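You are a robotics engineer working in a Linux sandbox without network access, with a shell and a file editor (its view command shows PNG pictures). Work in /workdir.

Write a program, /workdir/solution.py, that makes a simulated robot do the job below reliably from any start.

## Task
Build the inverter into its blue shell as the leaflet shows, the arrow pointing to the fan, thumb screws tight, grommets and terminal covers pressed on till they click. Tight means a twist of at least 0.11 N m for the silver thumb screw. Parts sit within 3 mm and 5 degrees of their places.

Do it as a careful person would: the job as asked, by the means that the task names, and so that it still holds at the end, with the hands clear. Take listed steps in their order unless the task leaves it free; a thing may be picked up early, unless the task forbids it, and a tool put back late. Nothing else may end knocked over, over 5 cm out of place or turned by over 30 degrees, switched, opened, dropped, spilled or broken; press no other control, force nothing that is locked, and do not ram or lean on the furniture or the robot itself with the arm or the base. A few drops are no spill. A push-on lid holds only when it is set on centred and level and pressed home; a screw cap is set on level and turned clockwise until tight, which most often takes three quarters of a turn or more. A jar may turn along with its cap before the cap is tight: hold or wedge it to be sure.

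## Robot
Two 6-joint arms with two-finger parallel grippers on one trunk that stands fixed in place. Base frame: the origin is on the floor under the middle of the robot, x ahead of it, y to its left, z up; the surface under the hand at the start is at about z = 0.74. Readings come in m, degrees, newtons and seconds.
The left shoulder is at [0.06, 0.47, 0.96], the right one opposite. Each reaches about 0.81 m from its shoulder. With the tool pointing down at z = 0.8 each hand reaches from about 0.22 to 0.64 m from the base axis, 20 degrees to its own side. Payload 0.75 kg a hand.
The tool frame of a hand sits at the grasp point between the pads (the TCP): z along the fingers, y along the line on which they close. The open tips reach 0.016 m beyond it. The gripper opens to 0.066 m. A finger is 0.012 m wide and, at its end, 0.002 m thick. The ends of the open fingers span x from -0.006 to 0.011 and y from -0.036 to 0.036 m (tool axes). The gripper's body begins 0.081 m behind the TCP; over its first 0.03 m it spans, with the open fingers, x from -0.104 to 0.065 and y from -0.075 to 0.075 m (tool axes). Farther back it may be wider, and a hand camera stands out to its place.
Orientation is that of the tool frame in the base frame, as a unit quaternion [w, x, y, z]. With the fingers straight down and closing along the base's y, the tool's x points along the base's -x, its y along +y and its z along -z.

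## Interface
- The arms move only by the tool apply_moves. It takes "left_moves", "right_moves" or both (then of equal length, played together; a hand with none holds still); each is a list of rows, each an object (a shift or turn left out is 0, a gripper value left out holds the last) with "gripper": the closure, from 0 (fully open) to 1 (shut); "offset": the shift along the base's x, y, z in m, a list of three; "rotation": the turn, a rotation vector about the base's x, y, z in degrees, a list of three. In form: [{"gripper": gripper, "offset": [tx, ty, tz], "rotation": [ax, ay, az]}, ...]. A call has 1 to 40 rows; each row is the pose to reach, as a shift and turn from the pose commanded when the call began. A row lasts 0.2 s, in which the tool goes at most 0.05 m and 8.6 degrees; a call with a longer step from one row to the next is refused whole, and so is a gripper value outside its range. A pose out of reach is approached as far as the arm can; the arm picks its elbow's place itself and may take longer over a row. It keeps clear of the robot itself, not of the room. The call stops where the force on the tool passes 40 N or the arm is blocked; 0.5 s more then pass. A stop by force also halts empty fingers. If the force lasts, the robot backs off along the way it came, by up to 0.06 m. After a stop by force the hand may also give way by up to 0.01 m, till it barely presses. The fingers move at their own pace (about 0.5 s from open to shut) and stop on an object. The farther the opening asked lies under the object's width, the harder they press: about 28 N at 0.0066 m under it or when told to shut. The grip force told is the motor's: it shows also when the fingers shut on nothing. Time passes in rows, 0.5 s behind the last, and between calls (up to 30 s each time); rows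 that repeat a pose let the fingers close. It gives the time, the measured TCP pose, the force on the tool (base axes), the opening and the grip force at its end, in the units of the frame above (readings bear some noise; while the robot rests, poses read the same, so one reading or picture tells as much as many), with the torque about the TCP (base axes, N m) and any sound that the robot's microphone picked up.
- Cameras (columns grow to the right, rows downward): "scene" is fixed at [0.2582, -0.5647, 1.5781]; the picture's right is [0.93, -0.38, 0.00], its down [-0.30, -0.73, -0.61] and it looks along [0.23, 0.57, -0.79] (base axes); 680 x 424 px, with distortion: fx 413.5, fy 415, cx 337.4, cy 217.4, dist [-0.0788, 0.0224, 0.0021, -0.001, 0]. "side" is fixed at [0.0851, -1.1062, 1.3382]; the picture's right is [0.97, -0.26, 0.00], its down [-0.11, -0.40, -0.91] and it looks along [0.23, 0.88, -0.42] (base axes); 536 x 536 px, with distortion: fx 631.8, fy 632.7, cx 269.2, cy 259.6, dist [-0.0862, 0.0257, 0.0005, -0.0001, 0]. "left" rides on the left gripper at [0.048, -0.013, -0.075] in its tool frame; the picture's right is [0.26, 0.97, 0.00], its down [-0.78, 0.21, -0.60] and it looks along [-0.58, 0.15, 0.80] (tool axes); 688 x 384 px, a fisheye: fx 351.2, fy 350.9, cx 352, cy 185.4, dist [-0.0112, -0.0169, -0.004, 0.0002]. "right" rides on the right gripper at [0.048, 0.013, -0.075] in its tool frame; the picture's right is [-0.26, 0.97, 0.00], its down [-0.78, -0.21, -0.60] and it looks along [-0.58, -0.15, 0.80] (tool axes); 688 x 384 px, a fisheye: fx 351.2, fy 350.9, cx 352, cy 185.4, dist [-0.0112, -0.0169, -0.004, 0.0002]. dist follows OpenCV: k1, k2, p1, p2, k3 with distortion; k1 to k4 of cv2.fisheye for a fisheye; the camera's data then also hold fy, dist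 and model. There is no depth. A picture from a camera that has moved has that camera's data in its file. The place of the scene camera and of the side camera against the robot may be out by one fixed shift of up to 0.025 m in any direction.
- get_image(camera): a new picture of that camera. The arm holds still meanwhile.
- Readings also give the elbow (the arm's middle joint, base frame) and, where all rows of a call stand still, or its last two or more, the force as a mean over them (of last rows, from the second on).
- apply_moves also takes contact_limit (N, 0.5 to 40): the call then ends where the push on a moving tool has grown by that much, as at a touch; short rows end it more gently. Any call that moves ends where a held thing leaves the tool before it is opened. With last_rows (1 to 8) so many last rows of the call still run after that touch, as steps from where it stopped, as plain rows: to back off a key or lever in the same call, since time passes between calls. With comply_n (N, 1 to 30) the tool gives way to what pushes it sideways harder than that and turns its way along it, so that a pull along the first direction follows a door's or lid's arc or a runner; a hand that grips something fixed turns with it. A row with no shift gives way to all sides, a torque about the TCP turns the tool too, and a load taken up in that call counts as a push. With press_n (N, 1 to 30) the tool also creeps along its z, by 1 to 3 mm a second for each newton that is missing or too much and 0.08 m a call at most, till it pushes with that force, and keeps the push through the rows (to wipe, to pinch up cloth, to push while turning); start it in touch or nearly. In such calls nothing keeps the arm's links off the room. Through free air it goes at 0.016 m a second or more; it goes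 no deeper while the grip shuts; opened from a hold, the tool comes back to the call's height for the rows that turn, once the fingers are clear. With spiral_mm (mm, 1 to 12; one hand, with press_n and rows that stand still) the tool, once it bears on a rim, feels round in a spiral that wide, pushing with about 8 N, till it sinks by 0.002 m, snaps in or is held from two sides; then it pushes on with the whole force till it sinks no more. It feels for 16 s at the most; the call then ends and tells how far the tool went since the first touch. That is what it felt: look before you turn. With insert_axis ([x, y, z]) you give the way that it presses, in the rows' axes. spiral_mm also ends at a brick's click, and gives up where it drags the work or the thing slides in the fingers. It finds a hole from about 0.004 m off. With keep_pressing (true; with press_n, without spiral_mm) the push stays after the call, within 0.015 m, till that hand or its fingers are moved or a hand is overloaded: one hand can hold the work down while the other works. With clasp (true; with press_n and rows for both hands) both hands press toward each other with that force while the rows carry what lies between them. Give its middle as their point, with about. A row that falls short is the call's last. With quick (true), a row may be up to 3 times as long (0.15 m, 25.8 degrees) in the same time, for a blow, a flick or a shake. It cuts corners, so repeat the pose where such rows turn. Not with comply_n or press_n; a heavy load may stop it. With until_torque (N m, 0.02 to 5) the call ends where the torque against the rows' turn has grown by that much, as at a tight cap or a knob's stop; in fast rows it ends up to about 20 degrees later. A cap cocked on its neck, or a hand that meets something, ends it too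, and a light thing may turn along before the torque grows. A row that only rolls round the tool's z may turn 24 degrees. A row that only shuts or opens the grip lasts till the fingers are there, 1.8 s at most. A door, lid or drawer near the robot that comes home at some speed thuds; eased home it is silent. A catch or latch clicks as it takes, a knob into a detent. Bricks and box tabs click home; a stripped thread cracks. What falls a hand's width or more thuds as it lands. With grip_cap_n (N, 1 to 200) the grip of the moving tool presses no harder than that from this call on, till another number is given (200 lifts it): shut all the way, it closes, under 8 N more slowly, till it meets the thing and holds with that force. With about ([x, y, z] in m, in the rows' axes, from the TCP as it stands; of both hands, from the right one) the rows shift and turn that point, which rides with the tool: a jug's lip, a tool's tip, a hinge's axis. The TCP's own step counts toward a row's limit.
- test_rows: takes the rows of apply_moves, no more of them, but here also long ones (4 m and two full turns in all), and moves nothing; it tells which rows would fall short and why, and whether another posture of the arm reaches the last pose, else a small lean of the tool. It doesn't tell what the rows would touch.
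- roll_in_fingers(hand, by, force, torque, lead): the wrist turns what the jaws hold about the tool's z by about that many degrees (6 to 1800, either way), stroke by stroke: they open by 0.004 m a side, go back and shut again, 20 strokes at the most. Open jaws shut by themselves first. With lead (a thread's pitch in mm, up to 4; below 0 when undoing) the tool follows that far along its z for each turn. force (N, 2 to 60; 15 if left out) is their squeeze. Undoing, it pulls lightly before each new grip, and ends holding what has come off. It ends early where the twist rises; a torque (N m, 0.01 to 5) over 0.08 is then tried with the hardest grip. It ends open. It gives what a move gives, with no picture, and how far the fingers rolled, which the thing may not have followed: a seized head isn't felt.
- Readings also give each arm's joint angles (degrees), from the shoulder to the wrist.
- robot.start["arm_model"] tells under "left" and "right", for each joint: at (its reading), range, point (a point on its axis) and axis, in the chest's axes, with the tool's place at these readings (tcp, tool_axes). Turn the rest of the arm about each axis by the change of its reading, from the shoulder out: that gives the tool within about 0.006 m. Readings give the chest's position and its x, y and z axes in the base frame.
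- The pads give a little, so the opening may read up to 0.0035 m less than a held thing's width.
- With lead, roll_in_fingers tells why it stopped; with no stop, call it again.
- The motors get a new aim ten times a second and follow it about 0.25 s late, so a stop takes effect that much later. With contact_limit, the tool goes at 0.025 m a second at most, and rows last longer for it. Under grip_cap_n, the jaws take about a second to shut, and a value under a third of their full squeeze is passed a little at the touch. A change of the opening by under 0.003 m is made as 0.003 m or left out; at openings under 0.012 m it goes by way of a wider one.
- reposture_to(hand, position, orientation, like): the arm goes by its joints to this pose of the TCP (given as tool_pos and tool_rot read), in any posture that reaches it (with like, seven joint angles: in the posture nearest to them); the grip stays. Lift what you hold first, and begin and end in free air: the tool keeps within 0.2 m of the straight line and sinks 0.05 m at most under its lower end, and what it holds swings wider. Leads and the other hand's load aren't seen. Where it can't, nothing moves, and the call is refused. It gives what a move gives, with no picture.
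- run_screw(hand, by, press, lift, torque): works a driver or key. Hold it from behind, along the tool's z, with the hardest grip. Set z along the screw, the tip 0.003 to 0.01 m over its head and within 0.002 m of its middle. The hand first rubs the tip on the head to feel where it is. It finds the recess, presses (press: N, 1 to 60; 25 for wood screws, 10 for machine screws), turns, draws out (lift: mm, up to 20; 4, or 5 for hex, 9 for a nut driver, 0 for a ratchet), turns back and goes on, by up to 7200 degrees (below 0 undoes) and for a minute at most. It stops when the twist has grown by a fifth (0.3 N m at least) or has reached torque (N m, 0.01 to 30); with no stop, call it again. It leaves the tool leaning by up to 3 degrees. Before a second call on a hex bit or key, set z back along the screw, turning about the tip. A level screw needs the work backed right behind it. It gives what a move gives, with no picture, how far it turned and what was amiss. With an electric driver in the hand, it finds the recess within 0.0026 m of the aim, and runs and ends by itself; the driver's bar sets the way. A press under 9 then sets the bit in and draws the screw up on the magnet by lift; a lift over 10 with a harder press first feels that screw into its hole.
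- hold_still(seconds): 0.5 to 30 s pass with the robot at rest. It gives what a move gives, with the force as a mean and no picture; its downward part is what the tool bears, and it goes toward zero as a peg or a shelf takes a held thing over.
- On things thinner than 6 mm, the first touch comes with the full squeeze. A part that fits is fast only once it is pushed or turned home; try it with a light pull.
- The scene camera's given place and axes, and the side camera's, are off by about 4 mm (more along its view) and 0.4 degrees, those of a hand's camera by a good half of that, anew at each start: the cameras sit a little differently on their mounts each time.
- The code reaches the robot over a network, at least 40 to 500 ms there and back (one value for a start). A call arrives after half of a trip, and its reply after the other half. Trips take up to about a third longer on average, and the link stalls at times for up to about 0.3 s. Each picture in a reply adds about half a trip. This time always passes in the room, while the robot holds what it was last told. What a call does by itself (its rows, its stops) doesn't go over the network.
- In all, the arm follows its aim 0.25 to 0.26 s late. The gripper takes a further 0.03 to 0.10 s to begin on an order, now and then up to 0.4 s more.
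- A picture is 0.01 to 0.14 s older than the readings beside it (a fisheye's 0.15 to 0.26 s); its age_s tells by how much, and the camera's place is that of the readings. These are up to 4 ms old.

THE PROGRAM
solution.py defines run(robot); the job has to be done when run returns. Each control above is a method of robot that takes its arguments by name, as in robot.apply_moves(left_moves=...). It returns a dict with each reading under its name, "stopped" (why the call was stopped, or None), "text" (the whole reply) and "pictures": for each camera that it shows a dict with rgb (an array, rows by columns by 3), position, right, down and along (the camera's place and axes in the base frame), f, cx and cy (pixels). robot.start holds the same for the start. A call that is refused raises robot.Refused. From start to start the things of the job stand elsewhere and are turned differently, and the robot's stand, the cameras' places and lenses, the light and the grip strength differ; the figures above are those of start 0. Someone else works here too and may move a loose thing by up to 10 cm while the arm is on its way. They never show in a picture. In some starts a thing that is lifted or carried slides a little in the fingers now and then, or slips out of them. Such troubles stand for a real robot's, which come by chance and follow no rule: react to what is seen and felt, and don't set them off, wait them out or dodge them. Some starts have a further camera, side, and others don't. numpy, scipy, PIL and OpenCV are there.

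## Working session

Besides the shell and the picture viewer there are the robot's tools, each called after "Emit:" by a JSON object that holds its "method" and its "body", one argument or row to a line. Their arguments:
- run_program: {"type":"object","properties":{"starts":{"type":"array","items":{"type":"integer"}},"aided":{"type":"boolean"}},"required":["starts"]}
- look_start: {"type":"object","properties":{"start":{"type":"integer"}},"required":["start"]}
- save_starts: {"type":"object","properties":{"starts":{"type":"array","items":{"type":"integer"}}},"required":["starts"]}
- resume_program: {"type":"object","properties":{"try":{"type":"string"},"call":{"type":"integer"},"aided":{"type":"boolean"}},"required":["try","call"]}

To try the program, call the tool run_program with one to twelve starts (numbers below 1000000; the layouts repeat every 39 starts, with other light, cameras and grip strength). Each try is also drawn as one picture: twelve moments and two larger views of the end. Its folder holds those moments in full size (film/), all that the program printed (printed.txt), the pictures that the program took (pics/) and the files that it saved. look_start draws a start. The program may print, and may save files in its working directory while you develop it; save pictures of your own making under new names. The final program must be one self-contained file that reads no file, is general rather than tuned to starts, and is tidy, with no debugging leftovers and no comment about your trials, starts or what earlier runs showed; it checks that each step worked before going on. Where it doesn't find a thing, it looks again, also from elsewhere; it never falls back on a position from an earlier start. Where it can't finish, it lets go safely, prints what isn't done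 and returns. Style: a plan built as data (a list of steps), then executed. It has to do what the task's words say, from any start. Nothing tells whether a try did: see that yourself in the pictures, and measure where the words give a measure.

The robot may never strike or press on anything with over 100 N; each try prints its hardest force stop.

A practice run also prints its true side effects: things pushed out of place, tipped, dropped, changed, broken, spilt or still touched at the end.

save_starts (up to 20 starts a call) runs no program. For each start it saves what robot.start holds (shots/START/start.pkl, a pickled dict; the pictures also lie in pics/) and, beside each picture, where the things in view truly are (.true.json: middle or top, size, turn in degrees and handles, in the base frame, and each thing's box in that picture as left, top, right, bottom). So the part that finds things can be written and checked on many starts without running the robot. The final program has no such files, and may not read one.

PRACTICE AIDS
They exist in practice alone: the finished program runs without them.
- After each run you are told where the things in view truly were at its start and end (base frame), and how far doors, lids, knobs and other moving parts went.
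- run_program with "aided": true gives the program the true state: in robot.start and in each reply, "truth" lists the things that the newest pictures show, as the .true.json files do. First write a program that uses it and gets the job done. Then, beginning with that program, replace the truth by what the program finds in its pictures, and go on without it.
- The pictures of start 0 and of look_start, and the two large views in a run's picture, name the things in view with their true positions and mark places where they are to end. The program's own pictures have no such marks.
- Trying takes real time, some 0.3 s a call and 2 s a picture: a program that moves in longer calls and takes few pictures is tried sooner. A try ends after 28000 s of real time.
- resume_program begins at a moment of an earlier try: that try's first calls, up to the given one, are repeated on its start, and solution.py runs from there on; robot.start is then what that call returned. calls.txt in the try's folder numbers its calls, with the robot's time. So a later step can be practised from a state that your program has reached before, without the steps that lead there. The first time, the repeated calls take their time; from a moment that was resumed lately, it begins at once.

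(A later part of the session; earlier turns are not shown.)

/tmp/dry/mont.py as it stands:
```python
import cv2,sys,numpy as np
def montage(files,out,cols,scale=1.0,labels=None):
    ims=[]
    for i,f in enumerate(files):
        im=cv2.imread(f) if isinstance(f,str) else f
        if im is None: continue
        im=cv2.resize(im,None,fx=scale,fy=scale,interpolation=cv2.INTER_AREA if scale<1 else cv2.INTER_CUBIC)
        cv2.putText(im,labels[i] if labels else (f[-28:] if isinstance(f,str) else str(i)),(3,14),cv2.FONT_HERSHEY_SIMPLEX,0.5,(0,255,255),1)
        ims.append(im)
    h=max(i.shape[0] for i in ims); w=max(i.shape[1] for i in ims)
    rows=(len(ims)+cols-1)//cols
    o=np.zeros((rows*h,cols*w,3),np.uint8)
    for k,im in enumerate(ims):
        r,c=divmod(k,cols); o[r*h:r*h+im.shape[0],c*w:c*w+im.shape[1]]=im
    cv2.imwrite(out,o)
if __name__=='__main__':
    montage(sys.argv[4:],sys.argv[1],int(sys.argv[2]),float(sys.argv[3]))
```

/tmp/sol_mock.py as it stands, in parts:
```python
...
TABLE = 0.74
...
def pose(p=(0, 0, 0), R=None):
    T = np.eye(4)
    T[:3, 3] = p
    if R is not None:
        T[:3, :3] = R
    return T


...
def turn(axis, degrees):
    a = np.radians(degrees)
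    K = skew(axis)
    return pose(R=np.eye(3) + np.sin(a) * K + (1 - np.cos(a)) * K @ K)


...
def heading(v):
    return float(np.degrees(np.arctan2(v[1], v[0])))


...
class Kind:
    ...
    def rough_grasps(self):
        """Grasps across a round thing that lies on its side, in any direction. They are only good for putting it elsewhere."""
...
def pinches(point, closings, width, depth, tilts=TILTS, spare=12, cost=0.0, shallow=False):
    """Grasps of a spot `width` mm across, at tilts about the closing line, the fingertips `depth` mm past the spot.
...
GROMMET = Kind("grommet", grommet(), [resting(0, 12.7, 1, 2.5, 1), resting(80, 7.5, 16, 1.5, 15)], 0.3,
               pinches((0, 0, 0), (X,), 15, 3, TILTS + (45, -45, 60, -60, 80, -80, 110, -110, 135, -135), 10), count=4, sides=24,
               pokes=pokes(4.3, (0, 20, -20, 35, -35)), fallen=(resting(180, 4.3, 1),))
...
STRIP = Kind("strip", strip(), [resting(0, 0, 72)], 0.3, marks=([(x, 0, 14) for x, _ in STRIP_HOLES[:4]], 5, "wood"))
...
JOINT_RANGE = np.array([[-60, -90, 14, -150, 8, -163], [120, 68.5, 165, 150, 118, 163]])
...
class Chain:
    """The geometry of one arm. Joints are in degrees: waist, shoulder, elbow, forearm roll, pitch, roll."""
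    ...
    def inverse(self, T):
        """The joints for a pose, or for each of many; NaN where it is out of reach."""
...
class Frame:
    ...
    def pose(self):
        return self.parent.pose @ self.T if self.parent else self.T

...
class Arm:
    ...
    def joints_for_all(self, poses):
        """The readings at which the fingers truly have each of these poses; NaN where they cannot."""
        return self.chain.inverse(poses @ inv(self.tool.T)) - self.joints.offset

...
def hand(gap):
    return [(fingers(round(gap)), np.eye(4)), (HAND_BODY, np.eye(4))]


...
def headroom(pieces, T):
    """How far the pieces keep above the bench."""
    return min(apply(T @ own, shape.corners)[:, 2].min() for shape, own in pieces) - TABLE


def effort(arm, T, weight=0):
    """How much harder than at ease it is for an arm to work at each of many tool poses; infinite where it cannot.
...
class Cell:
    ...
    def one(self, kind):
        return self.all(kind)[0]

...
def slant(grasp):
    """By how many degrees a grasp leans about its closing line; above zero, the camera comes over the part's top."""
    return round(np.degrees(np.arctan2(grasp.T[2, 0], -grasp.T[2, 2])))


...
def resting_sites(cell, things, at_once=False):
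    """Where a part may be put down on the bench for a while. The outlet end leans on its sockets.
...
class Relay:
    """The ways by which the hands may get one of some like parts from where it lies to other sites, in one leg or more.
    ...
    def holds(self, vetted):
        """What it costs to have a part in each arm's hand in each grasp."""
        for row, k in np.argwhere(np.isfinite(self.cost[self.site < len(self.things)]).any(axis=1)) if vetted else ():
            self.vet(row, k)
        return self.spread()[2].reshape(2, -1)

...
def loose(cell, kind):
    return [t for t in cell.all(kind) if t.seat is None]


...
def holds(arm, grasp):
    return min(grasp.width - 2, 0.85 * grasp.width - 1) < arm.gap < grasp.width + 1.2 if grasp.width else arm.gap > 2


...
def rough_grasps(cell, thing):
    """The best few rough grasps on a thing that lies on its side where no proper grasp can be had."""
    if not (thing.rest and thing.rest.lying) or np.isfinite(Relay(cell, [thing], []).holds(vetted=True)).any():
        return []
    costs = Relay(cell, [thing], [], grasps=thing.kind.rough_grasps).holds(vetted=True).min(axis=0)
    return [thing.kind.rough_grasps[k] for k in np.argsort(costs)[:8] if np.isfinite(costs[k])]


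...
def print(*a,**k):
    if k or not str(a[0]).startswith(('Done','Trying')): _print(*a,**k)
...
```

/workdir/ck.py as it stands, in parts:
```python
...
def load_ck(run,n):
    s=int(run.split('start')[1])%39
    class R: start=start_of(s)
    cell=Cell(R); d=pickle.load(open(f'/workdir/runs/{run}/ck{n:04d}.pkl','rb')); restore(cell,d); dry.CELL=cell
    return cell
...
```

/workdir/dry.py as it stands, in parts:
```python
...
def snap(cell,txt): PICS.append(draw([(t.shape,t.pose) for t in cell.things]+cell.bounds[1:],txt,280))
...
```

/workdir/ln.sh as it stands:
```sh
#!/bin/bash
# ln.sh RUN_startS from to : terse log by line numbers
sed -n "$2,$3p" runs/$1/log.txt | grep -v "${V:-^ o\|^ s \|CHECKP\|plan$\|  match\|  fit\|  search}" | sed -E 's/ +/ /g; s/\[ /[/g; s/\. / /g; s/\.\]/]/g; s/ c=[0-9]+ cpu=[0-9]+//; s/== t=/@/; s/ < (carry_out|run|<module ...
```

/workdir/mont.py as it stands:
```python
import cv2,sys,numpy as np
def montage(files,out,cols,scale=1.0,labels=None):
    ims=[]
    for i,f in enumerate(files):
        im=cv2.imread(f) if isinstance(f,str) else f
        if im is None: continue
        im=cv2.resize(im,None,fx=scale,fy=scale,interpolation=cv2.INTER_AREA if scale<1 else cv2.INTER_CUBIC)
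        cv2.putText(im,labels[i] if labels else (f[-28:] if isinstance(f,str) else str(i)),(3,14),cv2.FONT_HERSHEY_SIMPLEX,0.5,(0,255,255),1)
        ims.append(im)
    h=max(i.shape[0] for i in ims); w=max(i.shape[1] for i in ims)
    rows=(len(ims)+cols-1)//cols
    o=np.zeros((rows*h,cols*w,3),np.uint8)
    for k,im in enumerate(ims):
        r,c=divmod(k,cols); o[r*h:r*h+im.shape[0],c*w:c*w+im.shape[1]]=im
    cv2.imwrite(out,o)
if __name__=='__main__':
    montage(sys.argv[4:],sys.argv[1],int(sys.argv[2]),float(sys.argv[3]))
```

```bash
cd /workdir && export PYTHONPATH=$PYTHONPATH:. && grep -n "CHECKP\|no way" runs/053_start178/log.txt | sed -n 7,14p | cut -c1-60; grep -n "CHECKP\|no way" runs/053_start186/log.txt | sed -n 6,14p | cut -c1-60; grep -n "gro3" runs/053_start178/log.txt | sed -n 1,8p | cut -c1-170;  grep -n "gro3" runs/053_start186/log.txt | sed -n 1,6p | cut -c1-170
```

```text
274:CHECKPOINT 358 728.4
276:CHECKPOINT 358 728.4
277:   TROUBLE ('there is no way to bring the grommet',) @ f
290:CHECKPOINT 367 750.8
308:CHECKPOINT 387 785.9
309:   TROUBLE ('there is no way to bring the grommet',) @ f
322:CHECKPOINT 396 810.4
340:CHECKPOINT 416 851.7
199:CHECKPOINT 233 470.8
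245:CHECKPOINT 314 615.5
247:CHECKPOINT 314 615.5
248:   TROUBLE ('there is no way to bring the grommet',) @ f
261:CHECKPOINT 324 644.7
325:CHECKPOINT 393 782.2
326:   TROUBLE ('there is no way to bring the grommet',) @ f
339:CHECKPOINT 402 804.0
360:CHECKPOINT 422 844.1
73:  -> gro3 lost true[280. -55. 748.] y-20.0 t90
77:  -> gro3 lost true[280. -55. 748.] y-20.0 t90
81:  -> gro3 lost true[280. -55. 748.] y-20.0 t90
85:  -> gro3 lost true[280. -55. 748.] y-20.0 t90
90:  -> gro3 lost true[280. -55. 748.] y-20.0 t90
94:  -> gro3 lost true[280. -55. 748.] y-20.0 t90
98:  -> gro3 lost true[280. -55. 748.] y-20.0 t90
102:  -> gro3 lost true[280. -55. 748.] y-20.0 t90
77:  -> gro3 lost true[ 277. -240.  749.] y-5.0 t0
82:  -> gro3 lost true[ 277. -240.  749.] y-5.0 t0
86:  -> gro3 lost true[ 277. -240.  749.] y-5.0 t0
108:== t=210 c=85 cpu=40 surveyed low[449. -87. 770.] y92 t0 up[ 340. -415.  761.] y106 t0 liner[472. 195. 758.] y90 t0 board[328. 156. 765.] y-24 t0 fan[ 519. -298.  771
109:== t=210 c=85 cpu=41 seek gro3
133:  -> gro3[652. -42. 747.] y151 t89 true[654. -44. 748.] y-30.0 t90
```

```bash
cd /workdir && export PYTHONPATH=$PYTHONPATH:. && cat > /tmp/nw.py <<'EOF'
from ck import *
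for run,n in (('053_start178',358),('053_start186',314)):
    cell=load_ck(run,n); g=loose(cell,GROMMET)[0]; print(run,g.middle,heading(g.pose[:3,2]),g.pose[:3,2],[g.rest is r for r in GROMMET.rests], 'strip',cell.one(STRIP).pose[:2,3],heading(cell.one(STRIP).pose[:3,0]),[T[:2,3] for s,T in cell.bounds[1:]])
    r=Relay(cell,[g],[]); c0=r.cost.copy(); h=r.holds(True)
    for k,gr in enumerate(r.grasps): print(slant(gr),c0[:,:,k].round(1).tolist(),r.cost[:,:,k].round(1).tolist())
    rg=Relay(cell,[g],[],grasps=GROMMET.rough_grasps); c0=rg.cost.copy(); h=rg.holds(True); print('rough',np.isfinite(c0).sum(),np.sort(h.ravel())[:5])
    snap(cell,run)
cv2.imwrite('v/a.png',np.hstack([cv2.resize(p,None,fx=2,fy=2) for p in PICS]))
EOF
python /tmp/nw.py; sed -n 50,72p runs/053_start178/log.txt | cut -c1-150 | grep -v "^ o"
```

```text
053_start178 [ 0.28 -0.06  0.75] 69.79504388670608 [0.35 0.94 0.03] [False, True] strip [0.31 0.02] 89.42385980212404 [array([ 0.69, -0.08])]
0 [[inf, inf], [inf, inf]] [[inf, inf], [inf, inf]]
15 [[inf, inf], [inf, inf]] [[inf, inf], [inf, inf]]
-15 [[inf, inf], [inf, inf]] [[inf, inf], [inf, inf]]
30 [[inf, inf], [inf, inf]] [[inf, inf], [inf, inf]]
-30 [[inf, inf], [inf, inf]] [[inf, inf], [inf, inf]]
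45 [[inf, inf], [0.8, inf]] [[inf, inf], [inf, inf]]
-45 [[0.8, inf], [inf, inf]] [[inf, inf], [inf, inf]]
60 [[inf, inf], [0.2, inf]] [[inf, inf], [inf, inf]]
-60 [[0.2, 1.1], [inf, inf]] [[inf, inf], [inf, inf]]
80 [[inf, inf], [0.0, inf]] [[inf, inf], [inf, inf]]
-80 [[0.0, 0.0], [inf, inf]] [[inf, inf], [inf, inf]]
110 [[inf, inf], [inf, inf]] [[inf, inf], [inf, inf]]
-110 [[inf, inf], [inf, inf]] [[inf, inf], [inf, inf]]
135 [[inf, inf], [inf, inf]] [[inf, inf], [inf, inf]]
-135 [[inf, inf], [inf, inf]] [[inf, inf], [inf, inf]]
rough 279 [0.   0.   0.01 0.07 0.25]
053_start186 [ 0.65 -0.04  0.75] 60.97213492529565 [0.49 0.87 0.01] [False, True] strip [ 0.31 -0.08] 90.11495342012465 [array([ 0.68, -0.2 ])]
0 [[inf, inf], [inf, inf]] [[inf, inf], [inf, inf]]
15 [[inf, inf], [inf, inf]] [[inf, inf], [inf, inf]]
-15 [[inf, inf], [inf, inf]] [[inf, inf], [inf, inf]]
30 [[inf, inf], [inf, inf]] [[inf, inf], [inf, inf]]
-30 [[inf, inf], [inf, inf]] [[inf, inf], [inf, inf]]
45 [[inf, inf], [inf, inf]] [[inf, inf], [inf, inf]]
-45 [[inf, inf], [inf, inf]] [[inf, inf], [inf, inf]]
60 [[inf, inf], [inf, inf]] [[inf, inf], [inf, inf]]
-60 [[inf, inf], [inf, inf]] [[inf, inf], [inf, inf]]
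80 [[inf, inf], [inf, inf]] [[inf, inf], [inf, inf]]
-80 [[inf, inf], [inf, inf]] [[inf, inf], [inf, inf]]
110 [[inf, inf], [inf, inf]] [[inf, inf], [inf, inf]]
-110 [[inf, inf], [inf, inf]] [[inf, inf], [inf, inf]]
135 [[inf, inf], [inf, inf]] [[inf, inf], [inf, inf]]
-135 [[inf, inf], [inf, inf]] [[inf, inf], [inf, inf]]
rough 0 [inf inf inf inf inf]
  match black cover 0.81
  fit [1.0] []
  -> blk[ 581. -412.  749.] y0 t0 true[ 585. -411.  749.] y153.0 t0
  search grommet 0.79/342@0.268,0.130 0.77/319@0.280,0.173 0.64/352@0.354,0.211 0.69/209@0.264,-0.098 0.26/115@0.300,0.077 0.25/106@0.299,-0.095 0.21/
== t=112 c=49 cpu=31 inspect grommet [268.3 129.6 748.6] 0.0
  match grommet 0.88
  fit [0.96] []
  -> gro0[268. 129. 749.] y0 t0 true[268. 130. 749.] y125.0 t0
== t=120 c=51 cpu=31 inspect grommet [280.3 173.3 748.6] 0.0
  match grommet 0.82
  fit [0.97] []
  -> gro1[280. 173. 749.] y0 t0 true[280. 174. 749.] y106.0 t0
== t=124 c=53 cpu=32 inspect grommet [353.7 210.9 748.6] 0.0
  match grommet 0.79
  fit [0.96] []
  -> gro2[354. 212. 748.] y0 t0 true[353. 213. 749.] y-99.0 t0
== t=133 c=56 cpu=32 inspect grommet [264.1 -98.1 748.6] 0.0
```

```bash
cd /workdir && export PYTHONPATH=$PYTHONPATH:. && cat src/f_arm.py | sed -n 1,58p; grep -h "gro. *\[.*t[5-9][0-9] true" runs/04*/log.txt runs/053*/log.txt | sed -E 's/.*(t[0-9]+) true.*(t[0-9]+)$/\1 \2/' | sort | uniq -c | sort -rn | head; cat > /tmp/nw.py <<'EOF'
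from ck import *
cell=load_ck('053_start186',314); arm=cell.arms[1]
for d in (.72,.73,.74,.75,.76):
    row=[]
    for lean in (-66,-62,-58,-55,55,58,62,66):
        g=pinches((0,0,0),(Y,),0,2,(lean,),20,0,True)[0]
        best=None
        for yaw in (35,215):
            T=pose(np.r_[arm.chain.shoulder[:2]+d*np.array([np.cos(.61),np.sin(.61)]),TABLE+.0075])@turn(Z,yaw)@g.T
            q=arm.joints_for_all(T)
            if not np.isnan(q[0]): best=f'{lean}:sh{q[1]:.0f},el{q[2]:.0f},p{q[4]:.0f},h{headroom(hand(20)[1:],T)*1e3:.0f},e{effort(arm,pose(.025*Z)@T):.0f}'
        row.append(best or '-')
    print(d,' '.join(row))
cell=load_ck('053_start178',358); g=loose(cell,GROMMET)[0]
sites=[s for s in resting_sites(cell,[g]) if s.rest.lying]; gr=rough_grasps(cell,g); r=Relay(cell,[g],sites,grasps=gr); print(len(sites),len(gr),np.isfinite(r.cost[:2]).sum(),np.isfinite(r.cost[2:]).sum())
EOF
python /tmp/nw.py
```

```text
# ---------------------------------------------------------------- the arms

UPPER_ARM, FOREARM, WRIST = np.hypot(0.3, 0.06), 0.3, 0.2
CROOK = np.degrees(np.arctan2(0.06, 0.3))
JOINT_RANGE = np.array([[-60, -90, 14, -150, 8, -163], [120, 68.5, 165, 150, 118, 163]])
POINTING_DOWN = turn(Y, 180)


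class Chain:
    """The geometry of one arm. Joints are in degrees: waist, shoulder, elbow, forearm roll, pitch, roll."""

    def __init__(self, side):
        self.sense = 1 if side == "right" else -1
        self.shoulder = np.array([0.06, -0.47 * self.sense, 0.96])

    def links(self, q):
        """The frames just after each joint, and last the tool's."""
        frames = [pose(self.shoulder) @ turn(Z, self.sense * q[0])]
        for length, axis, angle in ((0, Y, q[1] + CROOK), (UPPER_ARM, Y, q[2] - CROOK), (FOREARM, Z, self.sense * q[3]),
                                    (0, Y, q[4]), (0, Z, self.sense * q[5]), (WRIST, Z, 0)):
            frames.append(frames[-1] @ shift(z=length) @ turn(axis, angle))
        return frames

    def forward(self, q):
        return self.links(q)[-1]

    def jacobian(self, q):
        """The tool's shift (m) and turn (radians) in base axes for each degree of each joint."""
        *frames, tool = self.links(q)
        axes = np.array([T[:3, 1] if k in (1, 2, 4) else self.sense * T[:3, 2] for k, T in enumerate(frames)])
        arms = tool[:3, 3] - np.array([T[:3, 3] for T in frames])
        return np.radians(np.c_[np.cross(axes, arms), axes].T)

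    def inverse(self, T):
        """The joints for a pose, or for each of many; NaN where it is out of reach."""
        x, y, z = np.moveaxis(T[..., :3, 3] - WRIST * T[..., :3, 2] - self.shoulder, -1, 0)
        span = np.sqrt(x * x + y * y + z * z)
        span = np.where((span > 0.1) & (span < UPPER_ARM + FOREARM), span, np.nan)
        waist = np.arctan2(y, x)
        lean = np.arctan2(np.hypot(x, y), z) - np.arccos((UPPER_ARM ** 2 + span ** 2 - FOREARM ** 2) / (2 * UPPER_ARM * span))
        bend = np.pi - np.arccos((UPPER_ARM ** 2 + FOREARM ** 2 - span ** 2) / (2 * UPPER_ARM * FOREARM))
        rx, ry, rz = np.moveaxis(T[..., :3, :3], (-2, -1), (0, 1))
        rx, ry = np.cos(waist) * rx + np.sin(waist) * ry, np.cos(waist) * ry - np.sin(waist) * rx
        rx, rz = np.cos(lean + bend) * rx - np.sin(lean + bend) * rz, np.cos(lean + bend) * rz + np.sin(lean + bend) * rx
        q = np.degrees(np.stack([self.sense * waist, lean, bend, self.sense * np.arctan2(ry[2], rx[2]),
                                 np.arccos(np.clip(rz[2], -1, 1)), self.sense * np.arctan2(rz[1], -rz[0])], -1))
        q += (0, -CROOK, CROOK, 0, 0, 0)
        return np.where(((q >= JOINT_RANGE[0]) & (q <= JOINT_RANGE[1])).all(axis=-1, keepdims=True), q, np.nan)


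def lag(chain, q):
    """By how many degrees weight leaves each joint off its aim, and by how many friction holds it back."""
    _, shoulder, elbow, wrist, _, _, tool = (np.hypot(*(T[:2, 3] - chain.shoulder[:2])) for T in chain.links(q))
    upper, fore, hand = elbow - shoulder, wrist - elbow, tool - wrist
    return (np.array([0, 0.27 + 3.15 * upper + 2.25 * fore + 0.6 * hand, 1.3 * fore - 0.1, 0, 0, 0]),
            np.array([0.19, 0.6 + 1.7 * upper + 0.95 * fore + 0.6 * hand, 0.38 + 0.35 * fore, 0.29, 0.32, 0.27]))
     30 t89 t90
     28 t90 t90
     10 t88 t90
      7 t91 t90
      7 t87 t90
      6 t92 t90
      2 t85 t90
      2 t81 t180
      2 t79 t180
      2 t71 t180
0.72 - - - - - - - -
0.73 - - - - - - - -
0.74 - - - - - - - -
0.75 - - - - - - - -
0.76 - - - - - - - -
1374 8 16 0
```

```bash
cd /workdir && export PYTHONPATH=$PYTHONPATH:. && cat > /tmp/nw.py <<'EOF'
from dev import *
import dev
ch=Chain('right'); dev.JOINT_RANGE[:]=[[-999]*6,[999]*6]
for d in (.68,.70,.71,.72,.73,.74):
    row=[]
    for lean in (-62,-55,45,55,62):
        g=pinches((0,0,0),(Y,),0,2,(lean,),20,0,True)[0]
        for yaw in (35,215):
            T=pose(np.r_[ch.shoulder[:2]+d*np.array([np.cos(.61),np.sin(.61)]),TABLE+.0075])@turn(Z,yaw)@g.T
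            q=ch.inverse(T)
            if not np.isnan(q[0]): row.append(f'{lean}:sh{q[1]:.0f},el{q[2]:.0f},p{q[4]:.0f},r{q[5]:.0f},h{headroom(hand(20)[1:],T)*1e3:.0f}')
    print(d,' '.join(row))
EOF
python /tmp/nw.py; grep -n "take gro.*\[6[67]" runs/053_start186/log.txt | cut -c1-150;  grep -n "take blk" runs/053_start188/log.txt | cut -c1-150; grep -n "shut" runs/053_start186/log.txt | head -3 | cut -c1-150; sed -n 64,107p runs/053_start186/log.txt | grep "inspect\|->" | cut -c1-110
```

```text
0.68 -62:sh57,el81,p19,r-180,h-10 -55:sh56,el77,p8,r-180,h2 45:sh56,el71,p8,r180,h2 55:sh56,el78,p9,r0,h-24 62:sh57,el82,p21,r0,h-42
0.7 -62:sh59,el74,p15,r-180,h-10 -55:sh59,el70,p4,r-179,h2 45:sh60,el63,p13,r180,h2 55:sh59,el71,p5,r1,h-24 62:sh60,el75,p17,r0,h-42
0.71 -62:sh61,el70,p13,r-180,h-10 -55:sh61,el66,p1,r-178,h2 45:sh62,el58,p15,r180,h2 55:sh61,el67,p3,r1,h-24 62:sh61,el71,p15,r0,h-42
0.72 -62:sh63,el67,p11,r-180,h-10 -55:sh63,el62,p1,r-3,h2 45:sh64,el53,p18,r180,h2 55:sh63,el63,p1,r5,h-24 62:sh63,el67,p12,r0,h-42
0.73 -62:sh65,el62,p9,r-180,h-10 -55:sh65,el57,p3,r-1,h2 45:sh67,el47,p21,r180,h2 55:sh65,el59,p2,r178,h-24 62:sh65,el63,p10,r0,h-42
0.74 -62:sh67,el58,p6,r-180,h-10 -55:sh67,el52,p6,r-1,h2 45:sh70,el41,p24,r180,h2 55:sh67,el54,p4,r179,h-24 62:sh67,el59,p8,r0,h-42
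200:== t=471 c=233 cpu=76 take gro2[673.  92. 748.] y-0 t0 left tilt -45 w 15 q [31.9 65.7 48.1 -3.8 20.5  8.1]
1056:== t=3008 c=1566 cpu=268 take blk[ 756. -288.  750.] y0 t0 right tilt -55 w 18.8 q [ 10.9  65.4  55.8  69.6  15.4 -81.2]
1086:== t=3073 c=1600 cpu=272 take blk[ 757. -288.  750.] y120 t0 right tilt -55 w 18.8 q [ 10.9  65.8  54.9  68.2  15.5 -79.8]
142:  shut 12.9 [ 1.   0.2  0.   0.1 -0.  -0. ] gro0[ 275. -239.  749.] y15 t0 true[ 277. -240.  749.] y-5.0 t0
174:  shut 12.9 [ 0.5  0.7  0.6  0.2 -0.1  0.4] gro1[ 374. -255.  749.] y0 t0 true[ 376. -256.  749.] y21.0 t0
204:  shut 12.9 [ 0.6  0.1  0.1 -0.5 -0.5  0.1] gro2[673.  92. 748.] y60 t0 true[675.  91. 749.] y155.0 t0
== t=125 c=55 cpu=31 inspect grommet [ 373.4 -255.2  748.6] 0.0
  -> gro1[ 374. -255.  748.] y-0 t0 true[ 376. -256.  749.] y21.0 t0
== t=129 c=57 cpu=32 inspect grommet [672.   91.3 748.6] 0.0
  -> gro2[672.  91. 747.] y-0 t0 true[675.  91. 749.] y155.0 t0
== t=138 c=60 cpu=32 inspect grommet [299.5  50.  748.6] 0.0
  -> gro3 lost true[ 277. -240.  749.] y-5.0 t0
== t=147 c=64 cpu=34 inspect grommet [ 488.6 -183.9  778.3] 0.0297
  -> gro3 lost true[ 277. -240.  749.] y-5.0 t0
== t=160 c=69 cpu=35 inspect grommet [484.2  16.1 778.3] 0.0297
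  -> gro3 lost true[ 277. -240.  749.] y-5.0 t0
== t=174 c=74 cpu=38 inspect thumb screw [276.3 -34.8 747.4] -0.0
  -> scr0[276. -34. 747.] y28 t90 true[278. -34. 747.] y120.0 t90
== t=185 c=77 cpu=38 inspect thumb screw [559.3  42.4 747.4] -0.0
  -> scr1[561.  42. 747.] y55 t90 true[563.  41. 747.] y147.0 t90
== t=197 c=80 cpu=39 inspect thumb screw [457.2  78.4 747.4] -0.0
  -> scr2[458.  80. 747.] y-27 t90 true[460.  79. 747.] y65.0 t90
== t=200 c=82 cpu=40 inspect thumb screw [ 555.1 -448.3  747.4] -0.0
  -> scr3[ 557. -448.  748.] y171 t91 true[ 558. -450.  747.] y-99.0 t90
```

```bash
cd /workdir && export PYTHONPATH=$PYTHONPATH:. && V="CHECKP\|plan$" W=150 ./ln.sh 053_start184 503 545; grep -h "fan.*true" runs/053_start184/log.txt | sed -n 3,5p | cut -c1-120; grep -c . /dev/null; for d in runs/04[4-8]_* runs/053_*; do grep -B12 "left the tool'\|has left the fingers" $d/log.txt | grep "== t" | grep -o "bring [a-z]* *\|take [a-z]*\|bring [a-z]*[0-9]" | tail -3 | tr '\n' ';'; done
```

```text
@1348 take fan[471 -155 771] y179 t3 right tilt 10 w 16.6 q [37.1 37.3 88.4 -0.1 44.7 -135.2]
 o205 r fan:0.78/1.1 low:0.85/0.5 strip:0.90/0.9 up:1.00/0.4 rack:0.49/0.6 scr1:0.45/0.5 gro1:0.76/0.5 | board:0.10(51) out:0.24(109)
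 o206 r fan:0.66/0.1 low:0.80/0.3 strip:0.93/0.2 up:0.99/0.1 scr1:0.48/0.1 gro1:0.69/0.3 | board:0.00(97) rack:0.21(28) out:0.28(81) gro3:0.41(37)
 s n=1 left=0.22 [-0.1 0.2 -0.1 -0.3 -0.3 -0.1]
 shut 15.3 [0 0.1 0.1 -0.2 -0.3 -0.1] fan[470 -155 770] y180 t3 true[470 -149 771] y180 t88
 o207 r fan:0.68/0.7 low:0.70/0.4 up:0.91/0.3 rack:0.84/0.2 scr1:0.58/0.5 gro1:0.82/0.2 | board:0.02(97) out:0.26(91)
 inhand 15.3 [-1.2 0.7 0.7 2.2 1.9 -0.5]
@1367 bring fan to seat [428.4 -105.4 743.2] q [43 52.7 58.2 7.4 76.8 30.6]
 !! 1370.0 stopped in row 5 (right hand): the held thing left the tool
 TROUBLE ('the right hand was stopped in row 5 (right hand): the held thing left the tool',) @ play < steer < go < travel < approach < insert < slide_
 o208 r low:0.80/1.4 strip:1.00/1.4 board:0.35/1.4 rack:0.69/1.3 out:0.37/1.3 pad:0.72/1.3 scr2:0.48/1.3 gro0:0.81/1.3 gro1:0.87/1.4 gro2:0.83/1.5 gro
 located low[399 3 770] y105 t0 -> low[399 3 770] y105 t0 true[398 10 769] y105 t0
@1382 seek fan
 o209 r low:0.84/0.3 strip:0.97/0.5 up:0.91/0.2 board:0.35/0.3 rack:0.53/0.3 out:0.47/0.4 pad:0.70/0.7 gro0:0.87/0.3 | 
 search fan end 0.53/1391@0.489,-0.187
@1386 inspect fan end [487.1 -182.6 770.5] 0.0
 o210 r low:0.73/0.2 up:0.99/0.4 board:0.48/0.2 rack:0.50/0.3 out:0.41/0.2 pad:0.44/0.2 red:1.00/0.3 scr1:0.65/0.4 gro0:0.74/0.2 | 
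 match fan end 0.54
 fit [] [0.16]
 o211 r low:0.73/0.6 up:0.92/1.0 board:0.47/0.6 out:0.67/0.9 gro1:0.76/0.8 | rack:0.34(128)
 match fan end 0.49
 fit [] [0.12]
 -> fan lost true[483 -168 764] y-167 t4
 search fan end 0.53/1332@0.492,-0.187
@1394 inspect fan end [490.1 -182.6 773.3] 0.0028
 o212 r low:0.77/0.9 up:1.00/0.9 board:0.41/0.9 rack:0.48/0.6 out:0.48/0.7 gro0:0.86/1.0 gro1:0.79/0.6 | 
 match fan end 0.5
 fit [] [0.12]
 o213 r low:0.67/0.7 up:0.99/0.9 board:0.58/0.7 rack:0.55/0.8 out:0.56/0.8 pad:0.65/0.7 gro0:0.61/0.7 | 
 match fan end 0.53
 fit [] [0.21]
 -> fan lost true[483 -168 764] y-167 t4
 o214 r low:0.90/0.8 up:0.77/0.8 board:0.28/0.8 rack:0.62/0.8 scr1:0.63/0.8 gro0:0.85/0.8 gro1:0.80/0.8 gro3:0.73/0.8 | out:0.29(165)
 search fan end 0.46/1647@0.487,-0.180
@1407 inspect fan end [484.1 -176.6 770.5] 0.0
 o215 r low:0.90/0.4 up:0.92/0.5 board:0.44/0.4 rack:0.45/0.4 out:0.33/0.4 red:0.98/0.5 gro0:0.93/0.5 gro1:0.74/0.4 | 
 match fan end 0.54
 fit [] [0.13]
 o216 r low:0.62/0.6 up:0.96/0.7 board:0.47/0.6 rack:0.43/0.6 out:0.43/0.6 pad:0.62/0.5 gro0:0.63/0.6 | gro1:0.53(93)
 match fan end 0.44
 fit [] [0.25]
  -> fan lost true[ 483. -168.  764.] y-167.0 t4
  -> fan lost true[ 483. -168.  764.] y-167.0 t4
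  -> fan lost true[ 483. -168.  764.] y-167.0 t4
0
take fan;bring low ;bring liner ;bring liner ;bring liner ;take liner;bring liner ;
```

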